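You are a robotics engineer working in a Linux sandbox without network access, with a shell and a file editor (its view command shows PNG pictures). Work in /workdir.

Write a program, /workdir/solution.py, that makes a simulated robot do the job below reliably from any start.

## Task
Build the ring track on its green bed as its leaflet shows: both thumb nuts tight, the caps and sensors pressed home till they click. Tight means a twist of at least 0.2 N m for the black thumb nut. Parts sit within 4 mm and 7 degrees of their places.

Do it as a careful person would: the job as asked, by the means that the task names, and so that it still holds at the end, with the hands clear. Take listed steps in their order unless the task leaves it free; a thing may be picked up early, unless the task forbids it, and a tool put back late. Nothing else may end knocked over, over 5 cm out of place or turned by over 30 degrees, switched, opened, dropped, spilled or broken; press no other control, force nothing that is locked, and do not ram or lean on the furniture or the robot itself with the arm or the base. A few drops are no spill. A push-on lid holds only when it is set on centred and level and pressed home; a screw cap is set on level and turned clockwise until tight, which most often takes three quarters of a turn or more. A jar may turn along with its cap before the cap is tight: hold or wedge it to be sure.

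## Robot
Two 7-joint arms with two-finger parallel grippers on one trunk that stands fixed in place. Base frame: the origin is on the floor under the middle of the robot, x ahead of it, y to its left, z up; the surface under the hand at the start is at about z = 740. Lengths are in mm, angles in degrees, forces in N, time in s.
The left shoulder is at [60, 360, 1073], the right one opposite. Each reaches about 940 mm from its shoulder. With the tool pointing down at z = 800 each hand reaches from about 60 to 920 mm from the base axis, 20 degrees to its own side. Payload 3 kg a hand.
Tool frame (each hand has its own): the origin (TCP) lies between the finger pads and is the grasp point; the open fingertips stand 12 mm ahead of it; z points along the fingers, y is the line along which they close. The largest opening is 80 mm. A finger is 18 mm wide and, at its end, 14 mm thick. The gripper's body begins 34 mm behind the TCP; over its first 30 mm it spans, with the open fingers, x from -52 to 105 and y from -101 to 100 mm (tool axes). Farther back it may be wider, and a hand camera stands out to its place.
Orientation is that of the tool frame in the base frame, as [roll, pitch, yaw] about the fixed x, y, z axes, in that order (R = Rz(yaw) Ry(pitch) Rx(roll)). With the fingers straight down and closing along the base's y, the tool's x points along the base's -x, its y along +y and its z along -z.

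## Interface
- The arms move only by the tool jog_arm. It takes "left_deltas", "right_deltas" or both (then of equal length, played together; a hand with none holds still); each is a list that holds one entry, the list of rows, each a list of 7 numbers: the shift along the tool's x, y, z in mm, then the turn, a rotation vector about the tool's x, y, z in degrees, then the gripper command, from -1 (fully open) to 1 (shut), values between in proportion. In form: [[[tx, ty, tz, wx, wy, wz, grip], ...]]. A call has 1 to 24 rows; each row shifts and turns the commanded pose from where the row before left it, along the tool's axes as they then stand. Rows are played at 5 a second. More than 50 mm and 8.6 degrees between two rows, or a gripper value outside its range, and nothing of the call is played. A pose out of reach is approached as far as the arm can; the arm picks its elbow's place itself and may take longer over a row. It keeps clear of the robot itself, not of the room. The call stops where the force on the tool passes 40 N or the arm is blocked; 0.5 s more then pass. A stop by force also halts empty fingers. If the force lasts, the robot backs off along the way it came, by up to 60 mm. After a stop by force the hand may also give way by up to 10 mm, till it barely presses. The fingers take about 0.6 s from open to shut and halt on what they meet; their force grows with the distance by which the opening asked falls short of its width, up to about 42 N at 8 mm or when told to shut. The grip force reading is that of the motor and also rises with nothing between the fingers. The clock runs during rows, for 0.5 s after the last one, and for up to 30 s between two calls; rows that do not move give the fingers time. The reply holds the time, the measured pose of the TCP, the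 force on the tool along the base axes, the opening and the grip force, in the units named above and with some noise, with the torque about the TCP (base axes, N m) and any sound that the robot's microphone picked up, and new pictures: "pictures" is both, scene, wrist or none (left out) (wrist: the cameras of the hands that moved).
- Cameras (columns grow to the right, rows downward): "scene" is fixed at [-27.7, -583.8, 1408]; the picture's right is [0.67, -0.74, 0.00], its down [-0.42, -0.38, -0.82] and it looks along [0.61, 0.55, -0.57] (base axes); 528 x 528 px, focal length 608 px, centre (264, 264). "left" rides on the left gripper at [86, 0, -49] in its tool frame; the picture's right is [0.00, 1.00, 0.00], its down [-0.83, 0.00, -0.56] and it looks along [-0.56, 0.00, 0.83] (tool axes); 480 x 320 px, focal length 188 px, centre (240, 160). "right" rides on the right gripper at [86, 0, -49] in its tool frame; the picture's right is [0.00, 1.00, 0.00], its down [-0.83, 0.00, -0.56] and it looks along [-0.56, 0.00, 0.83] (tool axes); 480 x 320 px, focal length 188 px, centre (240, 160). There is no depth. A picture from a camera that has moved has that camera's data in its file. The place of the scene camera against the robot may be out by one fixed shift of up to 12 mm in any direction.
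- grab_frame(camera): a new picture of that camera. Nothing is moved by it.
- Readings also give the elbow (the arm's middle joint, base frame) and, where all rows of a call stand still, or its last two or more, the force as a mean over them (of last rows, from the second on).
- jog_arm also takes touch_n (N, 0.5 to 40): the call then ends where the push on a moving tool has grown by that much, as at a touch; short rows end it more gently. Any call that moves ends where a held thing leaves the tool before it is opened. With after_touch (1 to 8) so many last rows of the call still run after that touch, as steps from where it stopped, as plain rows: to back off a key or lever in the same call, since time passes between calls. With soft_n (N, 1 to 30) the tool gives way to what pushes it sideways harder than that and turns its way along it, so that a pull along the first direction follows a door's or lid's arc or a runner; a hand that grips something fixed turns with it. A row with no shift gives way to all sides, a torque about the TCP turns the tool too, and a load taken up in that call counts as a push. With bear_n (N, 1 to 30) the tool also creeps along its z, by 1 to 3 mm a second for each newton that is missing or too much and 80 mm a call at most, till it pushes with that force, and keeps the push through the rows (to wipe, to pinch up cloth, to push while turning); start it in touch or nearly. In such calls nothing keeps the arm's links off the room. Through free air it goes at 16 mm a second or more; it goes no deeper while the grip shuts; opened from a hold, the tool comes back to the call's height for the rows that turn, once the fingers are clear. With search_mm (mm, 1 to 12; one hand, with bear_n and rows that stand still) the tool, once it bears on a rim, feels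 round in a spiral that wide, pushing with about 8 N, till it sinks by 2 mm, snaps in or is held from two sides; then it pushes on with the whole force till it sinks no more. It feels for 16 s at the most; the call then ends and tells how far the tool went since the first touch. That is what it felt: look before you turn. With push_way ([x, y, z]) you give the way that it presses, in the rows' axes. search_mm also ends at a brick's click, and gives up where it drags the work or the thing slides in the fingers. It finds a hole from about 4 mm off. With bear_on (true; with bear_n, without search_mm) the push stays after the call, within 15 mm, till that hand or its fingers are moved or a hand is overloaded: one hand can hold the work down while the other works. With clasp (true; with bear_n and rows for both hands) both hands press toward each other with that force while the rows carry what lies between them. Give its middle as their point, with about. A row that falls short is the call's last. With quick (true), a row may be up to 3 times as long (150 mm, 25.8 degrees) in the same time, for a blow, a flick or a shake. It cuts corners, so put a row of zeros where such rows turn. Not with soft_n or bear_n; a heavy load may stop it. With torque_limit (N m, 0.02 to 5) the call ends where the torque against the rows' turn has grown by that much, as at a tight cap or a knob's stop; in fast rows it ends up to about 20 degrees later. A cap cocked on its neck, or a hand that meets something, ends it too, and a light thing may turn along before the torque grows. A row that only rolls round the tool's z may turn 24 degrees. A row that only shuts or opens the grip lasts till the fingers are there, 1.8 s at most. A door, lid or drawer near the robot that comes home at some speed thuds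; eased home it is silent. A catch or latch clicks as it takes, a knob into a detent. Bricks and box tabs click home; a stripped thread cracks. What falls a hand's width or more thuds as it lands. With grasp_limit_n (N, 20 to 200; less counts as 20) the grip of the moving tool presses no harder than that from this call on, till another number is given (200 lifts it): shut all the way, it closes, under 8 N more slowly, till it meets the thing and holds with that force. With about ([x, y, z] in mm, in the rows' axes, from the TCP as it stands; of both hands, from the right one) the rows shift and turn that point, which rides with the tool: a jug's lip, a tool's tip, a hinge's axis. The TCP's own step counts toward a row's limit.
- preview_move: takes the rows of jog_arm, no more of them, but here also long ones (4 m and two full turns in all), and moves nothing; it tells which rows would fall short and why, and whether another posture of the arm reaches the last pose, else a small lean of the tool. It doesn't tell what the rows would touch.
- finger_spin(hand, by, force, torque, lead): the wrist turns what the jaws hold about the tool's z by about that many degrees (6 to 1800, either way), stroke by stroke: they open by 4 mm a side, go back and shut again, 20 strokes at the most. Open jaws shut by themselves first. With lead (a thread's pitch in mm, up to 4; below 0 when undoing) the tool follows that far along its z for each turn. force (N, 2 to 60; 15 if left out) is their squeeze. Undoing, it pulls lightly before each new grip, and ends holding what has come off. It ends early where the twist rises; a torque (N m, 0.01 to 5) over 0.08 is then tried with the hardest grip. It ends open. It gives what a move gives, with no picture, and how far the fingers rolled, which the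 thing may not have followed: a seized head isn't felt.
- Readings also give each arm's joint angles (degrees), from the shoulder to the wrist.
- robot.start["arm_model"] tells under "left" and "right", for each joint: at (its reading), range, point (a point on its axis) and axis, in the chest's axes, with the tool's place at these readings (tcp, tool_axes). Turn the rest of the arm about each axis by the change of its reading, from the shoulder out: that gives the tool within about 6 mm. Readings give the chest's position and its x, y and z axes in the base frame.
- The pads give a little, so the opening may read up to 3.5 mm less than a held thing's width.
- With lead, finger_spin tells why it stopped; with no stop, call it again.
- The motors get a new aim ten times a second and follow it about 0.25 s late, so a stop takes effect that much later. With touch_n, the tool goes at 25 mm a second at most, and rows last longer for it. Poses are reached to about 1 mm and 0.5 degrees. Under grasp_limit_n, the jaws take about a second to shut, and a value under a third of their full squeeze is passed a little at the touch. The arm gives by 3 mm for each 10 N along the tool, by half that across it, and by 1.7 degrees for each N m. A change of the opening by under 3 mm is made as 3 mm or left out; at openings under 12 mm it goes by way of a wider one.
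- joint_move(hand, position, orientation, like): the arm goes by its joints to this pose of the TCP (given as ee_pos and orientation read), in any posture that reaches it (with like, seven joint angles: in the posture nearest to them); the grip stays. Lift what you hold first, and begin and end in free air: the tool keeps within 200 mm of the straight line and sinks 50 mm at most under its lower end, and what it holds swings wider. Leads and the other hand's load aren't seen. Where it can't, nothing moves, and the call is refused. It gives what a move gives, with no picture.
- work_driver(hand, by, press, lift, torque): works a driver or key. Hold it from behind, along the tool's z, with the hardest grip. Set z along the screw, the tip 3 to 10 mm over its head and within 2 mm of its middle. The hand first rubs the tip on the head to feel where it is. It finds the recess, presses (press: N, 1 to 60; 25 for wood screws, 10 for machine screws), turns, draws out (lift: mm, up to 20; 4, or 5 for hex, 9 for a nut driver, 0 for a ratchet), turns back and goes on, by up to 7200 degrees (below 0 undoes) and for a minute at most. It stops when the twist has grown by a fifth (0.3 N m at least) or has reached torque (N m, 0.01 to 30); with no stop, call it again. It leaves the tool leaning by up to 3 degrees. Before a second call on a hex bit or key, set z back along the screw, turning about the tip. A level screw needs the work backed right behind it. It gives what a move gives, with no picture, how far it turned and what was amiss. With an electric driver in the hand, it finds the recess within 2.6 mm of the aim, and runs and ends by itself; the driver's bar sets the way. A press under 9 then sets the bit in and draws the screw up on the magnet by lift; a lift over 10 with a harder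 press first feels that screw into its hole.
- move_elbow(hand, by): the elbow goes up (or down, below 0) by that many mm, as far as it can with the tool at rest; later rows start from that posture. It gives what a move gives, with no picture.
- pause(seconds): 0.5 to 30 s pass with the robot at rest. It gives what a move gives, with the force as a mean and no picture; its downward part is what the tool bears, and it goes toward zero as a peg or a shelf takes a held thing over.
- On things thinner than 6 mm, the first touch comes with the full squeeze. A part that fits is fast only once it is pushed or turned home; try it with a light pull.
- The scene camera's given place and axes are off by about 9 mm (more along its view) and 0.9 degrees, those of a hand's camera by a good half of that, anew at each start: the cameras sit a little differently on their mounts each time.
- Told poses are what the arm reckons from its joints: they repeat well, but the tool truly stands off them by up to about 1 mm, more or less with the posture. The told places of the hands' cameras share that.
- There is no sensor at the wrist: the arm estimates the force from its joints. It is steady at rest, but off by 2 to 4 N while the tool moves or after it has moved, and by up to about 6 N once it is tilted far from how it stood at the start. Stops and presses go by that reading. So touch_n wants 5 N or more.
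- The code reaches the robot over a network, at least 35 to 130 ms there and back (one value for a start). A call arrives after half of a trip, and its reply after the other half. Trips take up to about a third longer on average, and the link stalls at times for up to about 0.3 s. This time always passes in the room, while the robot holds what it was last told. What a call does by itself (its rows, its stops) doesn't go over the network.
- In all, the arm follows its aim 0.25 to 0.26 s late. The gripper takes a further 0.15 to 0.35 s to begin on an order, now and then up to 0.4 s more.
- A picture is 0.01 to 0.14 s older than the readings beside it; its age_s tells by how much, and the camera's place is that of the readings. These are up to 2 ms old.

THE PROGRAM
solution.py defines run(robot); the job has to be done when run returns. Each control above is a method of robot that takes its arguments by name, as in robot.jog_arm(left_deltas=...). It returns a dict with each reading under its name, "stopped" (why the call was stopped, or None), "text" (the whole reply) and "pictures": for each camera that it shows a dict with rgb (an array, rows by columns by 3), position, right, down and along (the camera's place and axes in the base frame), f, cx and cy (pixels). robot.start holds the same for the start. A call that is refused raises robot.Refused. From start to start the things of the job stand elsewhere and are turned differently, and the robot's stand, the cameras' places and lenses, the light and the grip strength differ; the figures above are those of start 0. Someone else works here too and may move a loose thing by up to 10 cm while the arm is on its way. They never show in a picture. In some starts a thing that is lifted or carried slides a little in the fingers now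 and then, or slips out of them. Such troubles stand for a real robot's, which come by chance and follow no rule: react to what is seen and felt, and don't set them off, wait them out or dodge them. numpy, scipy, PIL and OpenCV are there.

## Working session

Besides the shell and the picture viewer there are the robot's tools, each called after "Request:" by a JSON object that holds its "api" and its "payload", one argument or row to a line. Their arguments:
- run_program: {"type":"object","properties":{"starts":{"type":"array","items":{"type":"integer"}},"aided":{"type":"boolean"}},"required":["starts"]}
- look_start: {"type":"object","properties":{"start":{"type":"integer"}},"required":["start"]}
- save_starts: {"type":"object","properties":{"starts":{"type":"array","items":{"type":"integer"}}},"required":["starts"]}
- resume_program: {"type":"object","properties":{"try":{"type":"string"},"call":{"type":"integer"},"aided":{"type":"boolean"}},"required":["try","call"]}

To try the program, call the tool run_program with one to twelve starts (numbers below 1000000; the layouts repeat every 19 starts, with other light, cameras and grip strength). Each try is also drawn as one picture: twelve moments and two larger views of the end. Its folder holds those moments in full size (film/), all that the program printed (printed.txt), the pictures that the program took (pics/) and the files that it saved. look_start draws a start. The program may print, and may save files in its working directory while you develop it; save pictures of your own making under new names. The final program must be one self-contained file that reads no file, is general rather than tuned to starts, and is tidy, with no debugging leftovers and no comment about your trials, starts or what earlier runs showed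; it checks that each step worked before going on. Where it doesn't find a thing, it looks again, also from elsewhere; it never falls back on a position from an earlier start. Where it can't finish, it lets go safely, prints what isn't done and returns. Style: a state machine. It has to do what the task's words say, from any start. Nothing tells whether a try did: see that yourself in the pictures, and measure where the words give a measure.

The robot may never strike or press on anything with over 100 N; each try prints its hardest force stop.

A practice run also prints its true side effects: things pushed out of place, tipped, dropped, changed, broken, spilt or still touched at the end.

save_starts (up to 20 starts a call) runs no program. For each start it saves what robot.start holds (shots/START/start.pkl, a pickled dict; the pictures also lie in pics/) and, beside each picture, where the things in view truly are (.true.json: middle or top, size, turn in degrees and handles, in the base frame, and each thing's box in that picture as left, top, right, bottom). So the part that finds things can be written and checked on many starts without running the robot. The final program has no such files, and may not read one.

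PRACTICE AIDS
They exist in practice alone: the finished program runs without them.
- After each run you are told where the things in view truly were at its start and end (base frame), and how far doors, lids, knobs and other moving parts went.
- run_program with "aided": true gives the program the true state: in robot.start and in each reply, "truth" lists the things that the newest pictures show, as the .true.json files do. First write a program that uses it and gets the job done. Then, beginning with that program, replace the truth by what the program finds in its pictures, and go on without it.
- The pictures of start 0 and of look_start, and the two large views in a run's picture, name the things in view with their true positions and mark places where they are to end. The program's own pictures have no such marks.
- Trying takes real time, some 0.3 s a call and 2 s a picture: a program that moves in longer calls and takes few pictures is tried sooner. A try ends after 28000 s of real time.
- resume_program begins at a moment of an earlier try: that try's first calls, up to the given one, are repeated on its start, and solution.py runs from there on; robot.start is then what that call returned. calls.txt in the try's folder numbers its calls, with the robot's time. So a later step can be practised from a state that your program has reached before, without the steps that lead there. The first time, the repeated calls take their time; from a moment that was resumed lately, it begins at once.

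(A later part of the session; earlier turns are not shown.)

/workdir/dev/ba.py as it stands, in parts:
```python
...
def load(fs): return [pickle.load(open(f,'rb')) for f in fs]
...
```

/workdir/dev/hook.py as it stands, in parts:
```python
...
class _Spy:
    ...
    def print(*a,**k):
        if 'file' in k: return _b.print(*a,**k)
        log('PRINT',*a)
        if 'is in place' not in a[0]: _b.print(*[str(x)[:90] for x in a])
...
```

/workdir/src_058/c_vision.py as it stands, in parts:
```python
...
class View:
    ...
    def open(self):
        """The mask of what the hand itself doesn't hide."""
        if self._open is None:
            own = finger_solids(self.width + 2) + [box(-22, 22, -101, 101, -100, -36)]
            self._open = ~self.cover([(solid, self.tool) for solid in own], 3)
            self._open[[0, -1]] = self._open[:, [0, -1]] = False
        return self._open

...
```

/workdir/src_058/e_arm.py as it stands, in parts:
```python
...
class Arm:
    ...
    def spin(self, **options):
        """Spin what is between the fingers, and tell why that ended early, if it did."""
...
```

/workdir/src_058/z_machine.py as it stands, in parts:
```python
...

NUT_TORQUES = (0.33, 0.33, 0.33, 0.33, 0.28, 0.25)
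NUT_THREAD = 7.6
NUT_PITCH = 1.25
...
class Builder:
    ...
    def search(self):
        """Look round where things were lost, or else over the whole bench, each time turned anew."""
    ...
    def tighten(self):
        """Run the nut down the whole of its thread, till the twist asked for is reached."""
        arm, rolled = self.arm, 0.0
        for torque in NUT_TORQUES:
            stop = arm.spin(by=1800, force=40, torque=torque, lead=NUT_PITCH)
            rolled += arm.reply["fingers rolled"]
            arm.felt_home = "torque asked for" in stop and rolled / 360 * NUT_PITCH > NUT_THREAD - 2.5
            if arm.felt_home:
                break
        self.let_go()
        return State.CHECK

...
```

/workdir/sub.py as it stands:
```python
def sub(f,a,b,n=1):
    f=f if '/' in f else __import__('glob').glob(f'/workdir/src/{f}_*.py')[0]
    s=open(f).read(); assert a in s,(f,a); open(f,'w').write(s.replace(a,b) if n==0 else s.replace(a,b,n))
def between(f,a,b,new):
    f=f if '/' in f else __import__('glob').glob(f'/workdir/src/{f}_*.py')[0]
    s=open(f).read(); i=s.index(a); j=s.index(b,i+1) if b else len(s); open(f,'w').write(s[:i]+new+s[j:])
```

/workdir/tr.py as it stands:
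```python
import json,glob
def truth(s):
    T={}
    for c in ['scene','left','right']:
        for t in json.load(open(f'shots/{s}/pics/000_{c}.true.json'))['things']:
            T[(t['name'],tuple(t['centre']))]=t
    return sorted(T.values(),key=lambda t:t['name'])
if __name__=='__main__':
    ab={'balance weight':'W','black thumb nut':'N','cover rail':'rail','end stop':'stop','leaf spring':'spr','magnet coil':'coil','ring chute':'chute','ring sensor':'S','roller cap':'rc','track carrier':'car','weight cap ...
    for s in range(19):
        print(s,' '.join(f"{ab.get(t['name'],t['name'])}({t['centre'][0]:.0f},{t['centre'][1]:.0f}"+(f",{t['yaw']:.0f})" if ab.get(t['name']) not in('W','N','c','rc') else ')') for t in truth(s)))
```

Request:
{"api": "run_program", "payload": {
  "starts": [212,213,214,215,216,217,218,219,220,221]
}}

```text
start 212: the program ran to its end; ended at 1291 s after 531 calls; force stops 0; side effects: none; picture: runs/058_start212/film.png
truly, at the start (base frame, mm): leaf spring middle [574.0, -36.0, 780.0], turned -90.0 degrees; leaf spring middle [622.0, -40.0, 780.0], turned -90.0 degrees; magnet coil middle [759.0, -169.0, 760.0], turned 155.0 degrees; balance weight middle [726.0, 111.0, 749.0], turned -153.0 degrees; balance weight middle [480.0, 33.0, 749.0], turned -176.0 degrees; track carrier middle [565.0, 293.0, 768.0], turned 1.0 degrees; ring chute middle [680.0, 387.0, 750.0], turned 1.0 degrees; cover rail middle [660.0, 464.0, 744.0], turned -3.0 degrees; end stop middle [575.0, -187.0, 747.0], turned -60.0 degrees; weight cap middle [537.0, 188.0, 746.0], turned 162.0 degrees; weight cap middle [516.0, -28.0, 746.0], turned -109.0 degrees; black thumb nut middle [758.0, 8.0, 749.0], turned -160.0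 degrees; black thumb nut middle [633.0, -112.0, 749.0], turned -27.0 degrees; ring sensor middle [742.0, 201.0, 748.0], turned -71.0 degrees; ring sensor middle [699.0, -215.0, 748.0], turned 44.0 degrees; roller cap middle [579.0, -267.0, 746.0], turned -90.0 degrees
truly, at the end (base frame, mm): leaf spring middle [644.0, 87.0, 797.0], turned -90.0 degrees; leaf spring middle [644.0, 193.0, 797.0], turned -90.0 degrees; magnet coil middle [644.0, 140.0, 780.0], turned -180.0 degrees; balance weight middle [644.0, 46.0, 769.0], turned 146.0 degrees; balance weight middle [644.0, 234.0, 769.0], turned -83.0 degrees; track carrier middle [644.0, 132.0, 843.0], turned -89.0 degrees; ring chute middle [644.0, 129.0, 854.0], turned -90.0 degrees; cover rail middle [644.0, 139.0, 858.0], turned -90.0 degrees; end stop middle [645.0, 32.0, 861.0], turned -90.0 degrees; weight cap middle [644.0, 234.0, 786.0], turned 119.0 degrees; weight cap middle [644.0, 46.0, 786.0], turned -49.0 degrees; black thumb nut middle [654.0, 96.0, 871.0], turned -112.0 degrees; black thumb nut middle [653.0, 168.0, 872.0], turned 168.0 degrees; ring sensor middle [637.0, 60.0, 871.0], turned -108.0 degrees; ring sensor middle [635.0, 217.0, 871.0], turned 119.0 degrees; ring track leaflet middle [906.0, 140.0, 873.0], turned -90.0 degrees
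lift: the right arm was stopped: stopped in row 4 (right hand): the held thing left the tool; the commanded pose is now the measured one
The coil is in place.
The left spring is in place.
The right spring is in place.
The left weight is in place.
The right weight is in place.
The left cap is in place.
The right cap is in place.
The carrier is in place.
The chute is in place.
The rail is in place.
The left nut is in place.
The right nut is in place.
The stop is in place.
The left sensor is in place.
The right sensor is in place.
The ring track is built.

start 213: the program ran to its end; ended at 1292 s after 551 calls; force stops 0; side effects: none; picture: runs/058_start213/film.png
truly, at the start (base frame, mm): leaf spring middle [574.0, -36.0, 780.0], turned -90.0 degrees; leaf spring middle [622.0, -40.0, 780.0], turned -90.0 degrees; magnet coil middle [835.0, -129.0, 760.0], turned 67.0 degrees; balance weight middle [563.0, 67.0, 749.0], turned -178.0 degrees; balance weight middle [621.0, -135.0, 749.0], turned -97.0 degrees; track carrier middle [508.0, 239.0, 768.0], turned -126.0 degrees; ring chute middle [639.0, 372.0, 750.0], turned -5.0 degrees; cover rail middle [625.0, 459.0, 744.0], turned -5.0 degrees; end stop middle [487.0, 45.0, 747.0], turned 141.0 degrees; weight cap middle [634.0, -84.0, 746.0], turned 28.0 degrees; weight cap middle [485.0, -88.0, 746.0], turned -113.0 degrees; black thumb nut middle [719.0, 88.0, 749.0], turned -15.0 degrees; black thumb nut middle [690.0, -2.0, 749.0], turned 32.0 degrees; ring sensor middle [511.0, 135.0, 748.0], turned -56.0 degrees; ring sensor middle [723.0, 144.0, 748.0], turned 75.0 degrees; roller cap middle [579.0, -267.0, 746.0], turned -90.0 degrees
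truly, at the end (base frame, mm): leaf spring middle [644.0, 87.0, 797.0], turned -90.0 degrees; leaf spring middle [644.0, 193.0, 797.0], turned -90.0 degrees; magnet coil middle [644.0, 140.0, 780.0], turned 91.0 degrees; balance weight middle [644.0, 234.0, 769.0], turned -105.0 degrees; balance weight middle [644.0, 46.0, 769.0], turned -11.0 degrees; track carrier middle [644.0, 132.0, 843.0], turned -90.0 degrees; ring chute middle [644.0, 129.0, 854.0], turned -90.0 degrees; cover rail middle [644.0, 139.0, 858.0], turned -90.0 degrees; end stop middle [644.0, 32.0, 860.0], turned 90.0 degrees; weight cap middle [644.0, 46.0, 786.0], turned -164.0 degrees; weight cap middle [644.0, 234.0, 786.0], turned -138.0 degrees; black thumb nut middle [655.0, 96.0, 871.0], turned 6.0 degrees; black thumb nut middle [654.0, 168.0, 871.0], turned 70.0 degrees; ring sensor middle [636.0, 61.0, 871.0], turned -75.0 degrees; ring sensor middle [636.0, 218.0, 871.0], turned 90.0 degrees; thrust washer middle [509.0, -414.0, 744.0], turned -90.0 degrees
The coil is in place.
The left spring is in place.
The right spring is in place.
The left weight is in place.
The right weight is in place.
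The left cap is in place.
The right cap is in place.
The carrier is in place.
The chute is in place.
The rail is in place.
The left nut is in place.
The right nut is in place.
The stop is in place.
The left sensor is in place.
The right sensor is in place.
The ring track is built.

start 214: the program ran to its end; ended at 1159 s after 479 calls; force stops 0; side effects: none; picture: runs/058_start214/film.png
truly, at the start (base frame, mm): leaf spring middle [524.0, -36.0, 780.0], turned -90.0 degrees; leaf spring middle [572.0, -40.0, 780.0], turned -90.0 degrees; magnet coil middle [645.0, -85.0, 760.0], turned -20.0 degrees; balance weight middle [578.0, -188.0, 749.0], turned 89.0 degrees; balance weight middle [714.0, 144.0, 749.0], turned -24.0 degrees; track carrier middle [496.0, 112.0, 768.0], turned -111.0 degrees; ring chute middle [567.0, 329.0, 750.0], turned 23.0 degrees; cover rail middle [579.0, 455.0, 744.0], turned -177.0 degrees; end stop middle [548.0, -103.0, 747.0], turned -150.0 degrees; weight cap middle [459.0, -108.0, 746.0], turned -109.0 degrees; weight cap middle [736.0, -178.0, 746.0], turned 7.0 degrees; black thumb nut middle [682.0, 57.0, 749.0], turned -75.0 degrees; black thumb nut middle [632.0, -187.0, 749.0], turned 138.0 degrees; ring sensor middle [717.0, -9.0, 748.0], turned 135.0 degrees; ring sensor middle [714.0, -61.0, 748.0], turned 17.0 degrees; roller cap middle [529.0, -267.0, 746.0], turned -90.0 degrees
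truly, at the end (base frame, mm): leaf spring middle [594.0, 87.0, 797.0], turned -90.0 degrees; leaf spring middle [594.0, 193.0, 797.0], turned -90.0 degrees; magnet coil middle [594.0, 140.0, 780.0], turned -90.0 degrees; balance weight middle [594.0, 46.0, 769.0], turned -133.0 degrees; balance weight middle [594.0, 234.0, 769.0], turned 39.0 degrees; track carrier middle [595.0, 132.0, 843.0], turned -90.0 degrees; ring chute middle [594.0, 130.0, 854.0], turned -90.0 degrees; cover rail middle [595.0, 139.0, 858.0], turned -90.0 degrees; end stop middle [595.0, 33.0, 860.0], turned -90.0 degrees; weight cap middle [594.0, 234.0, 786.0], turned -136.0 degrees; weight cap middle [594.0, 46.0, 786.0], turned 69.0 degrees; black thumb nut middle [605.0, 168.0, 871.0], turned 104.0 degrees; black thumb nut middle [605.0, 96.0, 871.0], turned 166.0 degrees; ring sensor middle [586.0, 218.0, 871.0], turned 28.0 degrees; ring sensor middle [587.0, 61.0, 871.0], turned -97.0 degrees; thrust washer middle [459.0, -414.0, 744.0], turned -90.0 degrees
The coil is in place.
The left spring is in place.
The right spring is in place.
The left weight is in place.
The right weight is in place.
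The left cap is in place.
The right cap is in place.
The carrier is in place.
The chute is in place.
The rail is in place.
The left nut is in place.
The right nut is in place.
The stop is in place.
The left sensor is in place.
The right sensor is in place.
The ring track is built.

start 215: the program ran to its end; ended at 1186 s after 500 calls; force stops 0; side effects: none; picture: runs/058_start215/film.png
truly, at the start (base frame, mm): leaf spring middle [474.0, -136.0, 780.0], turned -90.0 degrees; leaf spring middle [522.0, -140.0, 780.0], turned -90.0 degrees; magnet coil middle [393.0, -149.0, 760.0], turned 26.0 degrees; balance weight middle [384.0, -229.0, 749.0], turned 129.0 degrees; balance weight middle [622.0, -100.0, 749.0], turned 9.0 degrees; track carrier middle [435.0, 214.0, 768.0], turned -13.0 degrees; ring chute middle [545.0, 294.0, 750.0], turned -1.0 degrees; cover rail middle [574.0, 357.0, 744.0], turned 0.0 degrees; end stop middle [655.0, -222.0, 747.0], turned -70.0 degrees; weight cap middle [643.0, -23.0, 746.0], turned 142.0 degrees; weight cap middle [377.0, 104.0, 746.0], turned -108.0 degrees; black thumb nut middle [761.0, -225.0, 749.0], turned -80.0 degrees; black thumb nut middle [401.0, 33.0, 749.0], turned 73.0 degrees; ring sensor middle [459.0, 108.0, 748.0], turned -133.0 degrees; ring sensor middle [424.0, -69.0, 748.0], turned 47.0 degrees; ring track leaflet middle [790.0, 46.0, 873.0], turned -87.0 degrees
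truly, at the end (base frame, mm): leaf spring middle [544.0, -13.0, 797.0], turned -90.0 degrees; leaf spring middle [544.0, 93.0, 797.0], turned -90.0 degrees; magnet coil middle [544.0, 40.0, 780.0], turned 90.0 degrees; balance weight middle [544.0, 134.0, 769.0], turned -119.0 degrees; balance weight middle [544.0, -54.0, 769.0], turned 35.0 degrees; track carrier middle [544.0, 32.0, 843.0], turned -90.0 degrees; ring chute middle [545.0, 30.0, 854.0], turned -90.0 degrees; cover rail middle [544.0, 39.0, 858.0], turned -90.0 degrees; end stop middle [544.0, -67.0, 861.0], turned 90.0 degrees; weight cap middle [544.0, -54.0, 786.0], turned -108.0 degrees; weight cap middle [544.0, 134.0, 786.0], turned -138.0 degrees; black thumb nut middle [555.0, -4.0, 871.0], turned -154.0 degrees; black thumb nut middle [554.0, 68.0, 871.0], turned 103.0 degrees; ring sensor middle [537.0, -40.0, 871.0], turned -127.0 degrees; ring sensor middle [536.0, 117.0, 871.0], turned -135.0 degrees; ring track leaflet middle [790.0, 46.0, 873.0], turned -87.0 degrees
The coil is in place.
The left spring is in place.
The right spring is in place.
The left weight is in place.
The right weight is in place.
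The left cap is in place.
The right cap is in place.
The carrier is in place.
The chute is in place.
The rail is in place.
The left nut is in place.
The right nut is in place.
The stop is in place.
The left sensor is in place.
carry: the right arm was stopped: stopped in row 4 (right hand): the held thing left the tool; the commanded pose is now the measured one
carry: the right arm was stopped: stopped in row 8 (right hand): the held thing left the tool; the commanded pose is now the measured one
The right sensor is in place.
The ring track is built.

start 216: the program ran to its end; ended at 1136 s after 467 calls; force stops 0; side effects: none; picture: runs/058_start216/film.png
truly, at the start (base frame, mm): leaf spring middle [574.0, -186.0, 780.0], turned -90.0 degrees; leaf spring middle [622.0, -190.0, 780.0], turned -90.0 degrees; magnet coil middle [562.0, -6.0, 760.0], turned 61.0 degrees; balance weight middle [722.0, -23.0, 749.0], turned 39.0 degrees; balance weight middle [592.0, -323.0, 749.0], turned -75.0 degrees; track carrier middle [680.0, 159.0, 768.0], turned 166.0 degrees; ring chute middle [725.0, 244.0, 750.0], turned -179.0 degrees; cover rail middle [653.0, 310.0, 744.0], turned -3.0 degrees; end stop middle [504.0, -318.0, 747.0], turned -38.0 degrees; weight cap middle [503.0, -151.0, 746.0], turned -107.0 degrees; weight cap middle [512.0, -100.0, 746.0], turned 57.0 degrees; black thumb nut middle [700.0, -227.0, 749.0], turned 174.0 degrees; black thumb nut middle [479.0, -195.0, 749.0], turned 79.0 degrees; ring sensor middle [611.0, -399.0, 748.0], turned 92.0 degrees; ring sensor middle [695.0, -393.0, 748.0], turned 79.0 degrees; bending roller middle [509.0, -427.0, 747.0], turned -90.0 degrees
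truly, at the end (base frame, mm): leaf spring middle [644.0, -63.0, 797.0], turned -90.0 degrees; leaf spring middle [644.0, 43.0, 797.0], turned -90.0 degrees; magnet coil middle [644.0, -10.0, 780.0], turned -180.0 degrees; balance weight middle [644.0, -104.0, 769.0], turned -34.0 degrees; balance weight middle [644.0, 84.0, 769.0], turned -31.0 degrees; track carrier middle [644.0, -18.0, 843.0], turned -90.0 degrees; ring chute middle [645.0, -20.0, 854.0], turned -89.0 degrees; cover rail middle [644.0, -10.0, 858.0], turned -90.0 degrees; end stop middle [646.0, -117.0, 860.0], turned 90.0 degrees; weight cap middle [644.0, 84.0, 786.0], turned -61.0 degrees; weight cap middle [644.0, -104.0, 786.0], turned 103.0 degrees; black thumb nut middle [655.0, -54.0, 871.0], turned 114.0 degrees; black thumb nut middle [654.0, 18.0, 871.0], turned 93.0 degrees; ring sensor middle [636.0, -89.0, 871.0], turned -39.0 degrees; ring sensor middle [636.0, 68.0, 871.0], turned 150.0 degrees; ring track leaflet middle [906.0, -10.0, 873.0], turned -90.0 degrees
The coil is in place.
The left spring is in place.
The right spring is in place.
The left weight is in place.
The right weight is in place.
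The left cap is in place.
The right cap is in place.
The carrier is in place.
The chute is in place.
The rail is in place.
The left nut is in place.
The right nut is in place.
The stop is in place.
The left sensor is in place.
The right sensor is in place.
The ring track is built.

start 217: the program ran to its end; ended at 1274 s after 539 calls; force stops 0; side effects: none; picture: runs/058_start217/film.png
truly, at the start (base frame, mm): leaf spring middle [424.0, -136.0, 780.0], turned -90.0 degrees; leaf spring middle [472.0, -140.0, 780.0], turned -90.0 degrees; magnet coil middle [593.0, -256.0, 760.0], turned 138.0 degrees; balance weight middle [450.0, -190.0, 749.0], turned -92.0 degrees; balance weight middle [322.0, 101.0, 749.0], turned -61.0 degrees; track carrier middle [594.0, 64.0, 768.0], turned -114.0 degrees; ring chute middle [512.0, 244.0, 750.0], turned 32.0 degrees; cover rail middle [490.0, 364.0, 744.0], turned 0.0 degrees; end stop middle [367.0, 31.0, 747.0], turned -20.0 degrees; weight cap middle [307.0, -52.0, 746.0], turned -9.0 degrees; weight cap middle [366.0, -238.0, 746.0], turned 25.0 degrees; black thumb nut middle [568.0, -77.0, 749.0], turned -15.0 degrees; black thumb nut middle [544.0, -183.0, 749.0], turned 24.0 degrees; ring sensor middle [301.0, -209.0, 748.0], turned -25.0 degrees; ring sensor middle [602.0, -330.0, 748.0], turned 83.0 degrees; ring track leaflet middle [756.0, 40.0, 873.0], turned -90.0 degrees
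truly, at the end (base frame, mm): leaf spring middle [494.0, -13.0, 797.0], turned -90.0 degrees; leaf spring middle [494.0, 93.0, 797.0], turned -90.0 degrees; magnet coil middle [494.0, 40.0, 780.0], turned -180.0 degrees; balance weight middle [494.0, 134.0, 769.0], turned -120.0 degrees; balance weight middle [494.0, -54.0, 769.0], turned -131.0 degrees; track carrier middle [494.0, 32.0, 843.0], turned -90.0 degrees; ring chute middle [494.0, 29.0, 854.0], turned -90.0 degrees; cover rail middle [494.0, 39.0, 858.0], turned -90.0 degrees; end stop middle [495.0, -68.0, 860.0], turned -90.0 degrees; weight cap middle [494.0, 134.0, 786.0], turned 6.0 degrees; weight cap middle [494.0, -54.0, 786.0], turned 82.0 degrees; black thumb nut middle [504.0, -4.0, 871.0], turned -128.0 degrees; black thumb nut middle [504.0, 68.0, 871.0], turned -24.0 degrees; ring sensor middle [486.0, 117.0, 871.0], turned -134.0 degrees; ring sensor middle [486.0, -40.0, 871.0], turned -41.0 degrees; ring track leaflet middle [756.0, 40.0, 873.0], turned -90.0 degrees
The coil is in place.
The left spring is in place.
The right spring is in place.
carry: the right arm was stopped: stopped in row 4 (right hand): the held thing left the tool; the commanded pose is now the measured one
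The left weight is in place.
The right weight is in place.
The left cap is in place.
The right cap is in place.
The carrier is in place.
The chute is in place.
The rail is in place.
The left nut is in place.
The right nut is in place.
The stop is in place.
The left sensor is in place.
The right sensor is in place.
The ring track is built.

start 218: the program ran to its end; ended at 1264 s after 494 calls; force stops 0; side effects: none; picture: runs/058_start218/film.png
truly, at the start (base frame, mm): leaf spring middle [574.0, -86.0, 780.0], turned -90.0 degrees; leaf spring middle [622.0, -90.0, 780.0], turned -90.0 degrees; magnet coil middle [508.0, -77.0, 760.0], turned 49.0 degrees; balance weight middle [756.0, 81.0, 749.0], turned 87.0 degrees; balance weight middle [722.0, 12.0, 749.0], turned -74.0 degrees; track carrier middle [490.0, 111.0, 768.0], turned 103.0 degrees; ring chute middle [591.0, 277.0, 750.0], turned -10.0 degrees; cover rail middle [619.0, 393.0, 744.0], turned -19.0 degrees; end stop middle [584.0, -26.0, 747.0], turned 42.0 degrees; weight cap middle [461.0, -153.0, 746.0], turned 123.0 degrees; weight cap middle [703.0, -129.0, 746.0], turned 81.0 degrees; black thumb nut middle [625.0, -290.0, 749.0], turned 145.0 degrees; black thumb nut middle [759.0, -90.0, 749.0], turned 121.0 degrees; ring sensor middle [707.0, -195.0, 748.0], turned 13.0 degrees; ring sensor middle [760.0, 182.0, 748.0], turned 76.0 degrees; bending roller middle [509.0, -327.0, 747.0], turned -90.0 degrees
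truly, at the end (base frame, mm): leaf spring middle [644.0, 143.0, 797.0], turned -90.0 degrees; leaf spring middle [644.0, 37.0, 797.0], turned -90.0 degrees; magnet coil middle [644.0, 90.0, 780.0], turned 0.0 degrees; balance weight middle [644.0, -4.0, 769.0], turned 173.0 degrees; balance weight middle [644.0, 184.0, 769.0], turned -28.0 degrees; track carrier middle [644.0, 82.0, 843.0], turned -90.0 degrees; ring chute middle [644.0, 80.0, 854.0], turned -91.0 degrees; cover rail middle [644.0, 89.0, 858.0], turned -90.0 degrees; end stop middle [643.0, -17.0, 860.0], turned -90.0 degrees; weight cap middle [644.0, 184.0, 786.0], turned 110.0 degrees; weight cap middle [644.0, -4.0, 786.0], turned 66.0 degrees; black thumb nut middle [654.0, 118.0, 871.0], turned 170.0 degrees; black thumb nut middle [654.0, 46.0, 871.0], turned 145.0 degrees; ring sensor middle [636.0, 11.0, 871.0], turned -131.0 degrees; ring sensor middle [636.0, 168.0, 871.0], turned 25.0 degrees; roller cap middle [631.0, -207.0, 746.0], turned -80.0 degrees
The coil is in place.
The left spring is in place.
The right spring is in place.
The left weight is in place.
The right weight is in place.
The left cap is in place.
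The right cap is in place.
The carrier is in place.
The chute is in place.
The rail is in place.
The left nut is in place.
The right nut is in place.
The stop is in place.
The left sensor is in place.
The right sensor is in place.
The ring track is built.

start 219: the program ran to its end; ended at 1180 s after 455 calls; force stops 0; side effects: none; picture: runs/058_start219/film.png
truly, at the start (base frame, mm): leaf spring middle [424.0, -136.0, 780.0], turned -90.0 degrees; leaf spring middle [472.0, -140.0, 780.0], turned -90.0 degrees; magnet coil middle [402.0, 104.0, 760.0], turned 88.0 degrees; balance weight middle [320.0, 98.0, 749.0], turned -59.0 degrees; balance weight middle [586.0, 27.0, 749.0], turned -32.0 degrees; track carrier middle [472.0, 212.0, 768.0], turned 2.0 degrees; ring chute middle [510.0, 292.0, 750.0], turned -3.0 degrees; cover rail middle [482.0, 367.0, 744.0], turned 1.0 degrees; end stop middle [432.0, -89.0, 747.0], turned 77.0 degrees; weight cap middle [616.0, 86.0, 746.0], turned -21.0 degrees; weight cap middle [434.0, -281.0, 746.0], turned 110.0 degrees; black thumb nut middle [588.0, -318.0, 749.0], turned 108.0 degrees; black thumb nut middle [602.0, -210.0, 749.0], turned -92.0 degrees; ring sensor middle [343.0, -101.0, 748.0], turned 28.0 degrees; ring sensor middle [369.0, -280.0, 748.0], turned -79.0 degrees; roller cap middle [429.0, -367.0, 746.0], turned -90.0 degrees
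truly, at the end (base frame, mm): leaf spring middle [494.0, -13.0, 797.0], turned -90.0 degrees; leaf spring middle [494.0, 93.0, 797.0], turned -90.0 degrees; magnet coil middle [494.0, 40.0, 780.0], turned 90.0 degrees; balance weight middle [494.0, 134.0, 769.0], turned -49.0 degrees; balance weight middle [494.0, -54.0, 769.0], turned 85.0 degrees; track carrier middle [495.0, 32.0, 843.0], turned -90.0 degrees; ring chute middle [494.0, 29.0, 854.0], turned -90.0 degrees; cover rail middle [494.0, 39.0, 858.0], turned -90.0 degrees; end stop middle [494.0, -68.0, 860.0], turned 90.0 degrees; weight cap middle [494.0, 134.0, 786.0], turned -95.0 degrees; weight cap middle [494.0, -54.0, 786.0], turned 171.0 degrees; black thumb nut middle [505.0, 68.0, 871.0], turned 150.0 degrees; black thumb nut middle [505.0, -4.0, 871.0], turned -85.0 degrees; ring sensor middle [486.0, -40.0, 871.0], turned -90.0 degrees; ring sensor middle [486.0, 117.0, 871.0], turned -135.0 degrees; wire clamp middle [359.0, -437.0, 748.0], turned -90.0 degrees
The coil is in place.
The left spring is in place.
The right spring is in place.
The left weight is in place.
The right weight is in place.
The left cap is in place.
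The right cap is in place.
The carrier is in place.
The chute is in place.
The rail is in place.
The left nut is in place.
The right nut is in place.
The stop is in place.
The left sensor is in place.
The right sensor is in place.
The ring track is built.

start 220: the program ran to its end; ended at 1257 s after 514 calls; force stops 1, the hardest at 42 N; side effects: none; picture: runs/058_start220/film.png
truly, at the start (base frame, mm): leaf spring middle [474.0, -36.0, 780.0], turned -90.0 degrees; leaf spring middle [522.0, -40.0, 780.0], turned -90.0 degrees; magnet coil middle [678.0, -108.0, 760.0], turned 174.0 degrees; balance weight middle [407.0, 95.0, 749.0], turned -143.0 degrees; balance weight middle [658.0, 79.0, 749.0], turned 180.0 degrees; track carrier middle [429.0, 275.0, 768.0], turned 178.0 degrees; ring chute middle [544.0, 383.0, 750.0], turned 0.0 degrees; cover rail middle [569.0, 446.0, 744.0], turned -1.0 degrees; end stop middle [376.0, 7.0, 747.0], turned -126.0 degrees; weight cap middle [611.0, -106.0, 746.0], turned -27.0 degrees; weight cap middle [431.0, -141.0, 746.0], turned -37.0 degrees; black thumb nut middle [494.0, 8.0, 749.0], turned 85.0 degrees; black thumb nut middle [356.0, -154.0, 749.0], turned -80.0 degrees; ring sensor middle [549.0, -239.0, 748.0], turned -127.0 degrees; ring sensor middle [683.0, -13.0, 748.0], turned 102.0 degrees; wire former middle [584.0, -326.0, 751.0], turned -90.0 degrees
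truly, at the end (base frame, mm): leaf spring middle [544.0, 87.0, 797.0], turned -90.0 degrees; leaf spring middle [544.0, 193.0, 797.0], turned -90.0 degrees; magnet coil middle [544.0, 140.0, 780.0], turned -90.0 degrees; balance weight middle [544.0, 234.0, 769.0], turned -49.0 degrees; balance weight middle [544.0, 46.0, 769.0], turned 65.0 degrees; track carrier middle [544.0, 132.0, 843.0], turned -90.0 degrees; ring chute middle [544.0, 129.0, 854.0], turned -90.0 degrees; cover rail middle [544.0, 139.0, 858.0], turned -90.0 degrees; end stop middle [544.0, 32.0, 860.0], turned -90.0 degrees; weight cap middle [544.0, 46.0, 786.0], turned 3.0 degrees; weight cap middle [544.0, 234.0, 786.0], turned -59.0 degrees; black thumb nut middle [554.0, 96.0, 871.0], turned 147.0 degrees; black thumb nut middle [554.0, 168.0, 871.0], turned -69.0 degrees; ring sensor middle [535.0, 217.0, 871.0], turned 169.0 degrees; ring sensor middle [537.0, 60.0, 871.0], turned -108.0 degrees; ring track leaflet middle [806.0, 140.0, 873.0], turned -90.0 degrees
The coil is in place.
The left spring is in place.
The right spring is in place.
The left weight is in place.
The right weight is in place.
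The left cap is in place.
The right cap is in place.
The carrier is in place.
The chute is in place.
The rail is in place.
The left nut is in place.
approach: the left arm was stopped: stopped in row 3 (left hand): the force on the tool passed its limit at 42 N (the readings are from after the stop); the commanded pose is now the measured one
The right nut is in place.
The stop is in place.
carry: the right arm was stopped: stopped in row 5 (right hand): the held thing left the tool; the commanded pose is now the measured one
The left sensor is in place.
The right sensor is in place.
The ring track is built.

start 221: the program ran to its end; ended at 1109 s after 449 calls; force stops 0; side effects: none; picture: runs/058_start221/film.png
truly, at the start (base frame, mm): leaf spring middle [524.0, -136.0, 780.0], turned -90.0 degrees; leaf spring middle [572.0, -140.0, 780.0], turned -90.0 degrees; magnet coil middle [429.0, -130.0, 760.0], turned -126.0 degrees; balance weight middle [447.0, -200.0, 749.0], turned 101.0 degrees; balance weight middle [691.0, 45.0, 749.0], turned 176.0 degrees; track carrier middle [482.0, 14.0, 768.0], turned -76.0 degrees; ring chute middle [495.0, 251.0, 750.0], turned -148.0 degrees; cover rail middle [648.0, 291.0, 744.0], turned -84.0 degrees; end stop middle [544.0, -312.0, 747.0], turned 52.0 degrees; weight cap middle [737.0, -199.0, 746.0], turned -25.0 degrees; weight cap middle [720.0, -260.0, 746.0], turned -144.0 degrees; black thumb nut middle [724.0, -103.0, 749.0], turned 161.0 degrees; black thumb nut middle [670.0, -97.0, 749.0], turned 37.0 degrees; ring sensor middle [503.0, -238.0, 748.0], turned -170.0 degrees; ring sensor middle [455.0, -280.0, 748.0], turned -178.0 degrees; ring track leaflet middle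 [856.0, 40.0, 873.0], turned -90.0 degrees
truly, at the end (base frame, mm): leaf spring middle [594.0, -13.0, 797.0], turned -90.0 degrees; leaf spring middle [594.0, 93.0, 797.0], turned -90.0 degrees; magnet coil middle [594.0, 40.0, 780.0], turned -90.0 degrees; balance weight middle [594.0, 134.0, 769.0], turned -155.0 degrees; balance weight middle [594.0, -54.0, 769.0], turned -78.0 degrees; track carrier middle [594.0, 32.0, 843.0], turned -89.0 degrees; ring chute middle [594.0, 30.0, 854.0], turned -90.0 degrees; cover rail middle [594.0, 39.0, 858.0], turned -89.0 degrees; end stop middle [595.0, -68.0, 861.0], turned 90.0 degrees; weight cap middle [594.0, -54.0, 786.0], turned 44.0 degrees; weight cap middle [594.0, 134.0, 786.0], turned -101.0 degrees; black thumb nut middle [604.0, 68.0, 871.0], turned 172.0 degrees; black thumb nut middle [604.0, -4.0, 871.0], turned -21.0 degrees; ring sensor middle [587.0, -40.0, 871.0], turned -75.0 degrees; ring sensor middle [585.0, 117.0, 871.0], turned 135.0 degrees; ring track leaflet middle [856.0, 40.0, 873.0], turned -90.0 degrees
The coil is in place.
The left spring is in place.
The right spring is in place.
The left weight is in place.
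The right weight is in place.
The left cap is in place.
The right cap is in place.
The carrier is in place.
The chute is in place.
The rail is in place.
The left nut is in place.
The right nut is in place.
The stop is in place.
The left sensor is in place.
The right sensor is in place.
The ring track is built.
```

```bash
cd /workdir && grep -n "finger_spin" runs/058_start212/calls.txt | cut -c1-260; echo; grep -n "finger_spin" runs/058_start220/calls.txt | cut -c1-200; grep -n -B6 -A3 "passed its limit" runs/058_start220/calls.txt | cut -c1-260; python -c "
from tr import truth
print([(t['name'],t['centre'],t.get('yaw',t.get('turn'))) for t in truth(218%19) if 'roller cap' in t['name']])"; head -3 runs/058_start220/calls.txt | cut -c1-300
```

```text
341:341 682.6 s finger_spin
342:342 754.7 s finger_spin
391:391 913.3 s finger_spin
392:392 976.1 s finger_spin
393:393 1000.5 s finger_spin

329:329 656.8 s finger_spin
330:330 720.2 s finger_spin
331:331 755.5 s finger_spin
384:384 915.1 s finger_spin
385:385 977.8 s finger_spin
386:386 1013.2 s finger_spin
[]
1 2.0 s jog_arm
2 2.8 s jog_arm
3 5.8 s jog_arm
```

View /workdir/runs/058_start212/film.png

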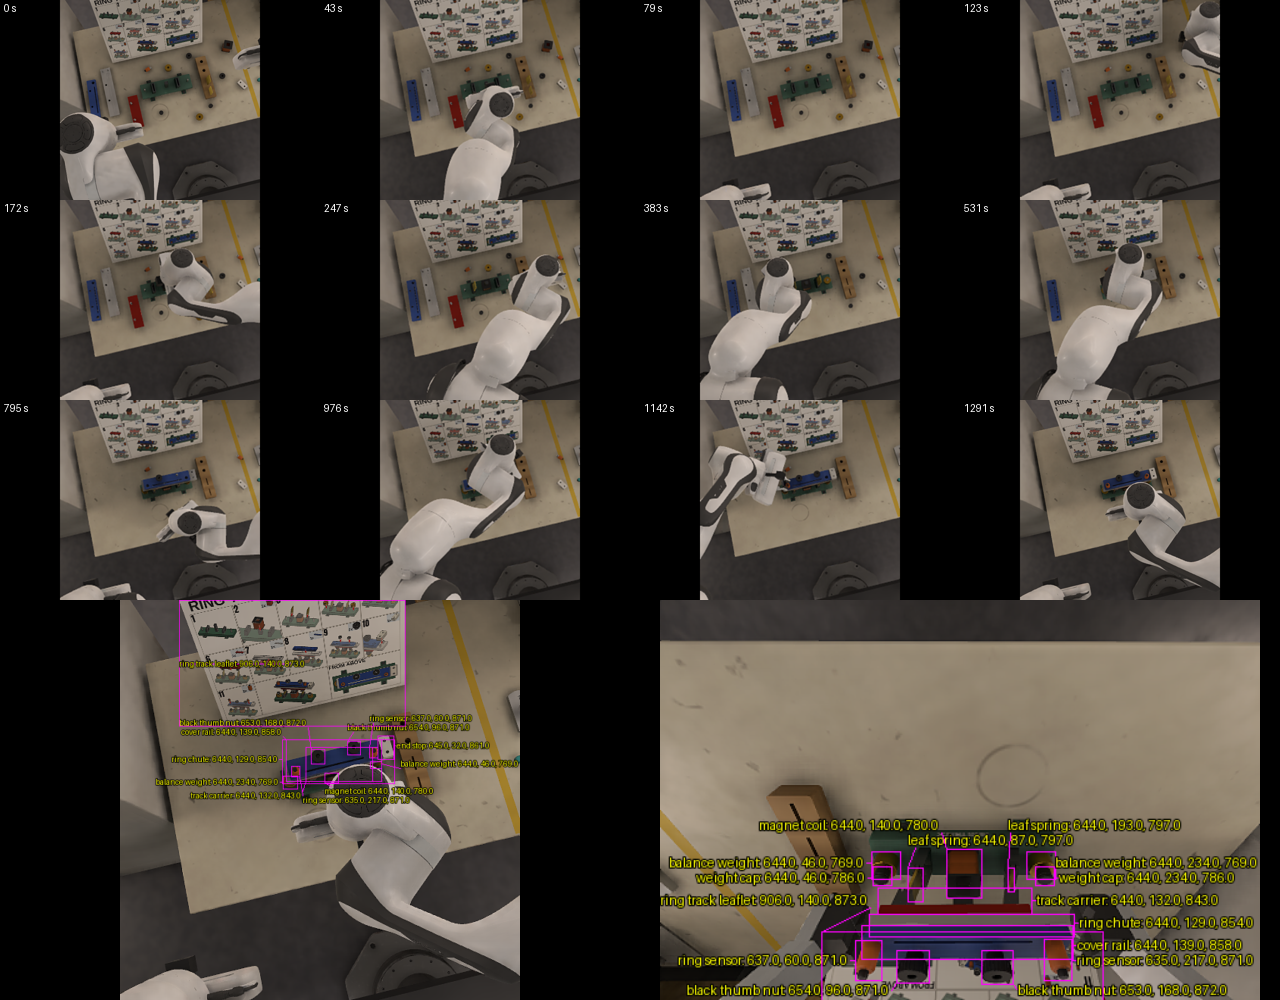

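```bash
cd /workdir && grep -h " fin " runs/057*/log.txt runs/054*/log.txt | cut -c1-330 | head -12; grep -h " fin " runs/0[345]*/log.txt | wc -l; cat > solution.py <<'E'
def brief(r):
    print(" | ".join(l for l in r["text"].split("\n") if not l.startswith(("chest","left joints","right joints")) and "joint" not in l and "elbow" not in l)[:900])
    print([(t["name"], t["centre"], t.get("tilt"), t.get("turned", t.get("yaw"))) for t in r.get("truth") or [] if "nut" in t["name"] or "rail" in t["name"]])
def run(robot):
    r = robot.start
    brief(r)
    side = min(("left", "right"), key=lambda s: r[s + "_ee_pos"][2])
    brief(robot.grab_frame(camera=side) | {"text": ""})
    for i in range(2):
        brief(robot.finger_spin(hand=side, by=1800, force=40, torque=0.33, lead=1.25))
        brief(robot.grab_frame(camera=side) | {"text": ""})
E
```

```text
   #526 fin l t1067 [755.4  16.6 880.1] F [-0.3  1.6  0.8] w 38.4 by=1800 force=40 torque=0.33 lead=1.25 fingers rolled: 1120.0 strokes: 7
   #527 fin l t1132 [753.4  18.2 878. ] F [ 0.  -1.5  0.5] w 38.2 by=1800 force=40 torque=0.33 lead=1.25 fingers rolled: 890.0 strokes: 6
   #528 fin l t1156 [753.5  18.  877.7] F [1.8 0.3 0.8] w 37.9 by=1800 force=40 torque=0.33 lead=1.25 fingers rolled: 112.0 strokes: 3 stopped: the twist at the wrist rose to the torque asked for
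   #552 fin r t1262 [755.6 -55.1 882.7] F [1.5 0.5 0.5] w 38.2 by=1800 force=40 torque=0.33 lead=1.25 fingers rolled: 1000.0 strokes: 7
   #553 fin r t1324 [755.8 -55.  879.2] F [ 1.2 -1.2  1. ] w 38.2 by=1800 force=40 torque=0.33 lead=1.25 fingers rolled: 900.0 strokes: 6
   #554 fin r t1360 [755.1 -54.2 879.3] F [ 2.  -0.3 -0.8] w 37.9 by=1800 force=40 torque=0.33 lead=1.25 fingers rolled: 235.0 strokes: 4 stopped: the twist at the wrist rose to the torque asked for
   #446 fin r t945 [554.6 118.3 881.4] F [-0.4  0.7  1.5] w 38.4 by=1800 force=40 torque=0.33 lead=1.25 fingers rolled: 1010.0 strokes: 7
   #447 fin r t1010 [554.6 118.5 879. ] F [-0.4 -1.5 -1.7] w 38.1 by=1800 force=40 torque=0.33 lead=1.25 fingers rolled: 900.0 strokes: 6
   #448 fin r t1046 [554.2 117.1 878. ] F [-1.1 -0.5  1.5] w 38.1 by=1800 force=40 torque=0.33 lead=1.25 fingers rolled: 209.0 strokes: 4 stopped: the twist at the wrist rose to the torque asked for
   #472 fin r t1149 [554.1  45.2 880.5] F [ 1.1 -1.1  0.1] w 39.1 by=1800 force=40 torque=0.33 lead=1.25 fingers rolled: 1020.0 strokes: 7
   #473 fin r t1214 [555.3  46.  876.9] F [ 0.7 -0.6  0.7] w 39.1 by=1800 force=40 torque=0.33 lead=1.25 fingers rolled: 900.0 strokes: 6
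   #474 fin r t1250 [554.   46.3 876.1] F [ 1.6 -2.3  0.2] w 39.1 by=1800 force=40 torque=0.33 lead=1.25 fingers rolled: 234.0 strokes: 4 stopped: the twist at the wrist rose to the torque asked for
285
```

Request:
{"api": "resume_program", "payload": {
  "try": "058_start212",
  "call": 342,
  "aided": true
}}

```text
start 212: the program ran to its end; ended at 795 s after 5 calls; force stops 0; side effects: none; picture: runs/059_start212/film.png
truly, at the start (base frame, mm): leaf spring middle [574.0, -36.0, 780.0], turned -90.0 degrees; leaf spring middle [622.0, -40.0, 780.0], turned -90.0 degrees; magnet coil middle [759.0, -169.0, 760.0], turned 155.0 degrees; balance weight middle [726.0, 111.0, 749.0], turned -153.0 degrees; balance weight middle [480.0, 33.0, 749.0], turned -176.0 degrees; track carrier middle [565.0, 293.0, 768.0], turned 1.0 degrees; ring chute middle [680.0, 387.0, 750.0], turned 1.0 degrees; cover rail middle [660.0, 464.0, 744.0], turned -3.0 degrees; end stop middle [575.0, -187.0, 747.0], turned -60.0 degrees; weight cap middle [537.0, 188.0, 746.0], turned 162.0 degrees; weight cap middle [516.0, -28.0, 746.0], turned -109.0 degrees; black thumb nut middle [758.0, 8.0, 749.0], turned -160.0 degrees; black thumb nut middle [633.0, -112.0, 749.0], turned -27.0 degrees; ring sensor middle [742.0, 201.0, 748.0], turned -71.0 degrees; ring sensor middle [699.0, -215.0, 748.0], turned 44.0 degrees; roller cap middle [579.0, -267.0, 746.0], turned -90.0 degrees
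truly, at the end (base frame, mm): leaf spring middle [644.0, 87.0, 797.0], turned -90.0 degrees; magnet coil middle [644.0, 140.0, 780.0], turned -180.0 degrees; balance weight middle [644.0, 46.0, 769.0], turned 146.0 degrees; balance weight middle [644.0, 234.0, 769.0], turned -83.0 degrees; track carrier middle [644.0, 132.0, 843.0], turned -90.0 degrees; ring chute middle [644.0, 130.0, 854.0], turned -90.0 degrees; cover rail middle [644.0, 139.0, 858.0], turned -89.0 degrees; end stop middle [575.0, -187.0, 747.0], turned -60.0 degrees; weight cap middle [644.0, 234.0, 786.0], turned 119.0 degrees; weight cap middle [644.0, 46.0, 786.0], turned -49.0 degrees; black thumb nut middle [758.0, 8.0, 749.0], turned -160.0 degrees; black thumb nut middle [654.0, 168.0, 871.0], turned -8.0 degrees; ring sensor middle [742.0, 201.0, 748.0], turned -71.0 degrees; ring sensor middle [699.0, -215.0, 748.0], turned 44.0 degrees; ring track leaflet middle [906.0, 140.0, 873.0], turned -90.0 degrees; thrust washer middle [509.0, -414.0, 744.0], turned -90.0 degrees
 38.8 | left_finger_force: 0.1 | right_ee_pos: [300.0, -429.5, 1029.6] | right_orientation: [-179.9, -0.1, -180.0] | right_ft_force: [-0.1, -0.2, 1.4] | right_mean force: [-0.15, -0.28, 1.44] | right_moment: [0.24, -0.07, -0.06] | right_grip_width: 59.9 | right_finger_force: 0.0 | fingers rolled: 821.0 | strokes: 7 | stopped: the twist at the wrist rose to the torque asked for
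[('cover rail', [644.0, 140.0, 858.0], 0, -91.0), ('black thumb nut', [758.0, 8.0, 749.0], 0, -160.0), ('black thumb nut', [654.0, 168.0, 872.0], 0, 166.0)]

[('cover rail', [644.0, 140.0, 858.0], 0, -91.0), ('black thumb nut', [758.0, 8.0, 749.0], 0, -160.0), ('black thumb nut', [654.0, 168.0, 872.0], 0, 166.0)]
t: 782.4 | left_ee_pos: [654.1, 166.8, 876.5] | left_orientation: [179.4, 0.6, 102.8] | left_ft_force: [-2.6, 1.0, -1.6] | left_mean force: [-2.58, 0.8, -1.58] | left_moment: [-0.12, -0.24, 0.15] | left_grip_width: 40.3 | left_finger_force: 0.1 | right_ee_pos: [300.0, -429.5, 1029.6] | right_orientation: [-179.9, -0.1, -180.0] | right_ft_force: [0.0, -0.4, 1.2] | right_mean force: [0.04, -0.4, 1.23] | right_moment: [0.19, -0.1, -0.05] | right_grip_width: 59.9 | right_finger_force: 0.0 | fingers rolled: 156.0 | strokes: 4 | stopped: the twist at the wrist rose to the torque asked for
[('cover rail', [644.0, 138.0, 858.0], 0, -90.0), ('black thumb nut', [758.0, 8.0, 749.0], 0, -160.0), ('black thumb nut', [654.0, 168.0, 871.0], 0, -4.0)]

[('cover rail', [644.0, 138.0, 858.0], 0, -90.0), ('black thumb nut', [758.0, 8.0, 749.0], 0, -160.0), ('black thumb nut', [654.0, 168.0, 871.0], 0, -4.0)]
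t: 795.1 | left_ee_pos: [653.6, 166.0, 876.5] | left_orientation: [179.6, 0.8, 98.2] | left_ft_force: [-2.5, 0.5, -1.4] | left_mean force: [-2.56, 0.53, -1.52] | left_moment: [-0.07, -0.32, 0.16] | left_grip_width: 38.1 | left_finger_force: 0.1 | right_ee_pos: [300.0, -429.5, 1029.5] | right_orientation: [-179.9, -0.1, -180.0] | right_ft_force: [0.1, -0.4, 1.0] | right_mean force: [0.15, -0.34, 1.06] | right_moment: [0.2, -0.09, -0.09] | right_grip_width: 59.9 | right_finger_force: 0.0 | fingers rolled: 2.0 | strokes: 2 | stopped: the twist at the wrist rose to the torque asked for
[('cover rail', [644.0, 139.0, 858.0], 0, -89.0), ('black thumb nut', [758.0, 8.0, 749.0], 0, -160.0), ('black thumb nut', [654.0, 168.0, 871.0], 0, -8.0)]

[('cover rail', [644.0, 139.0, 858.0], 0, -89.0), ('black thumb nut', [758.0, 8.0, 749.0], 0, -160.0), ('black thumb nut', [654.0, 168.0, 871.0], 0, -8.0)]
```

```bash
cd /workdir && python - <<'E'
import glob,re
out=[]
for f in sorted(glob.glob('runs/0[2345]*/log.txt')):
    cur=None
    for l in open(f):
        if l.startswith('STATE tighten'): cur=[]; out.append((f[5:-8],cur))
        elif l.startswith('STATE'): cur=None
        elif cur is not None and ' fin ' in l and 'rolled' in l: cur.append((float(re.search(r'rolled: (-?[\d.]+)',l)[1]),'T' if 'torque asked' in l else 'S' if 'stopped' in l else ''))
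print(sorted(int(sum(c[0] for c in cur)) for f,cur in out))
for f,cur in out:
    if len(cur)!=3 or not 1950<sum(c[0] for c in cur)<2300: print(f,cur)
E
```

```text
[2115, 2117, 2117, 2118, 2118, 2118, 2118, 2119, 2119, 2119, 2119, 2119, 2119, 2119, 2119, 2119, 2122, 2122, 2124, 2124, 2125, 2125, 2125, 2125, 2126, 2127, 2127, 2127, 2127, 2127, 2127, 2127, 2128, 2128, 2129, 2129, 2129, 2129, 2129, 2129, 2130, 2131, 2131, 2131, 2131, 2134, 2134, 2134, 2134, 2134, 2134, 2134, 2135, 2135, 2135, 2135, 2135, 2135, 2135, 2135, 2135, 2135, 2135, 2135, 2136, 2136, 2137, 2137, 2137, 2137, 2138, 2138, 2140, 2140, 2140, 2141, 2141, 2141, 2141, 2141, 2141, 2141, 2141, 2141, 2141, 2142, 2144, 2144, 2144, 2144, 2144, 2145, 2145, 2145, 2145, 2145, 2145, 2145, 2145, 2145, 2145, 2145, 2146, 2147, 2147, 2147, 2147, 2147, 2147, 2147, 2147, 2148, 2148, 2150, 2150, 2150, 2150, 2151, 2151, 2151, 2154, 2154, 2155, 2155, 2155, 2155, 2155, 2155, 2156, 2156, 2158, 2161, 2161, 2162, 2162, 2162, 2162, 2162, 2162, 2165, 2165, 2166, 2168, 2168, 2168, 2169, 2169, 2170, 2171, 2172, 2172, 2172, 2172, 2174, 2178, 2182, 2266, 2302]
022_start114 [(1010.0, ''), (900.0, ''), (234.0, 'T'), (20.0, 'T'), (2.0, 'T'), (2.0, 'T')]
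023_start126 [(1140.0, ''), (900.0, ''), (262.0, 'T')]
```

```bash
cd /workdir && PYTHONPATH=. python - <<'E'
from sub import *
sub('z','NUT_TORQUES = (0.33, 0.33, 0.33, 0.33, 0.28, 0.25)','NUT_TORQUES = (0.33, 0.33, 0.33, 0.33, 0.33, 0.33, 0.28, 0.28, 0.25, 0.25)')
sub('z','''        """Run the nut down the whole of its thread, till the twist asked for is reached."""
        arm, rolled = self.arm, 0.0
        for torque in NUT_TORQUES:
            stop = arm.spin(by=1800, force=40, torque=torque, lead=NUT_PITCH)
            rolled += arm.reply["fingers rolled"]
            arm.felt_home = "torque asked for" in stop and rolled / 360 * NUT_PITCH > NUT_THREAD - 2.5
            if arm.felt_home:
                break
''','''        """Run the nut down the whole of its thread, till a fresh twist turns it no farther."""
        arm, thread_left = self.arm, NUT_THREAD
        for torque in NUT_TORQUES:
            stop = arm.spin(by=1800, force=40, torque=torque, lead=NUT_PITCH)
            rolled = arm.reply["fingers rolled"]
            thread_left -= rolled / 360 * NUT_PITCH
            arm.felt_home = "torque asked for" in stop and rolled < 15 and thread_left < 2.5
            if arm.felt_home and thread_left < 0.5:
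                break
''')
E
sed -n 331,384p runs/058_start220/calls.txt | tr '\n' ';'; echo; ls runs/058_start220/pics | grep json | sed -n 1,400p | tr '\n' ' ' | head -c 600; python - <<'E'
import glob,json
fs=sorted(glob.glob('/workdir/runs/058_start220/pics/*.json'))
print(len(fs)); print(json.load(open(fs[5])))
E
```

```text
331 755.5 s finger_spin;332 757.1 s jog_arm;333 757.9 s jog_arm;334 759.3 s jog_arm;335 760.8 s jog_arm;336 761.6 s jog_arm;337 767.3 s jog_arm;338 767.6 s preview_move;339 767.7 s preview_move;340 773.4 s jog_arm;341 774.7 s jog_arm;342 775.9 s jog_arm;343 777.0 s preview_move;344 777.1 s preview_move;345 779.9 s jog_arm;346 780.9 s jog_arm;347 781.8 s jog_arm;348 783.5 s jog_arm;349 784.3 s jog_arm;350 787.5 s jog_arm;351 788.9 s jog_arm;352 790.3 s jog_arm;353 791.1 s jog_arm;354 797.0 s jog_arm;355 798.8 s jog_arm;356 799.6 s jog_arm;357 804.8 s jog_arm;358 806.0 s jog_arm;359 807.6 s jog_arm;360 810.6 s jog_arm;361 811.5 s jog_arm;362 813.1 s jog_arm;363 813.9 s jog_arm;364 815.5 s jog_arm;365 816.4 s jog_arm;366 821.5 s jog_arm;367 821.6 s preview_move;368 821.7 s preview_move;369 827.1 s jog_arm;370 828.2 s jog_arm;371 829.0 s jog_arm;372 830.7 s jog_arm;373 831.5 s jog_arm;374 834.9 s jog_arm;375 836.3 s jog_arm;376 837.8 s jog_arm;377 838.6 s jog_arm;378 843.4 s jog_arm;379 844.2 s jog_arm;380 846.0 s jog_arm;381 846.8 s jog_arm;382 850.0 s jog_arm;383 850.9 s jog_arm;384 915.1 s finger_spin;
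000_left.json 000_right.json 000_scene.json 002_left.json 005_right.json 009_right.json 011_right.json 014_right.json 016_right.json 019_right.json 024_left.json 027_left.json 029_left.json 032_left.json 034_left.json 038_left.json 041_left.json 043_left.json 046_left.json 048_left.json 053_left.json 059_left.json 066_right.json 068_right.json 070_right.json 077_right.json 080_right.json 085_right.json 087_right.json 090_right.json 094_right.json 097_right.json 101_right.json 106_right.json 109_right.json 113_right.json 116_right.json 118_right.json 122_right.json 125_right.json 128_right.json166
{'position': [441.2, 135.8, 990.7], 'right': [0.0002, 1.0, 0.0004], 'down': [0.8262, -0.0004, 0.5633], 'along': [0.5633, 0.0002, -0.8262], 'f': 187.7, 'cx': 240.0, 'cy': 160.0, 'age_s': 0.105}
```

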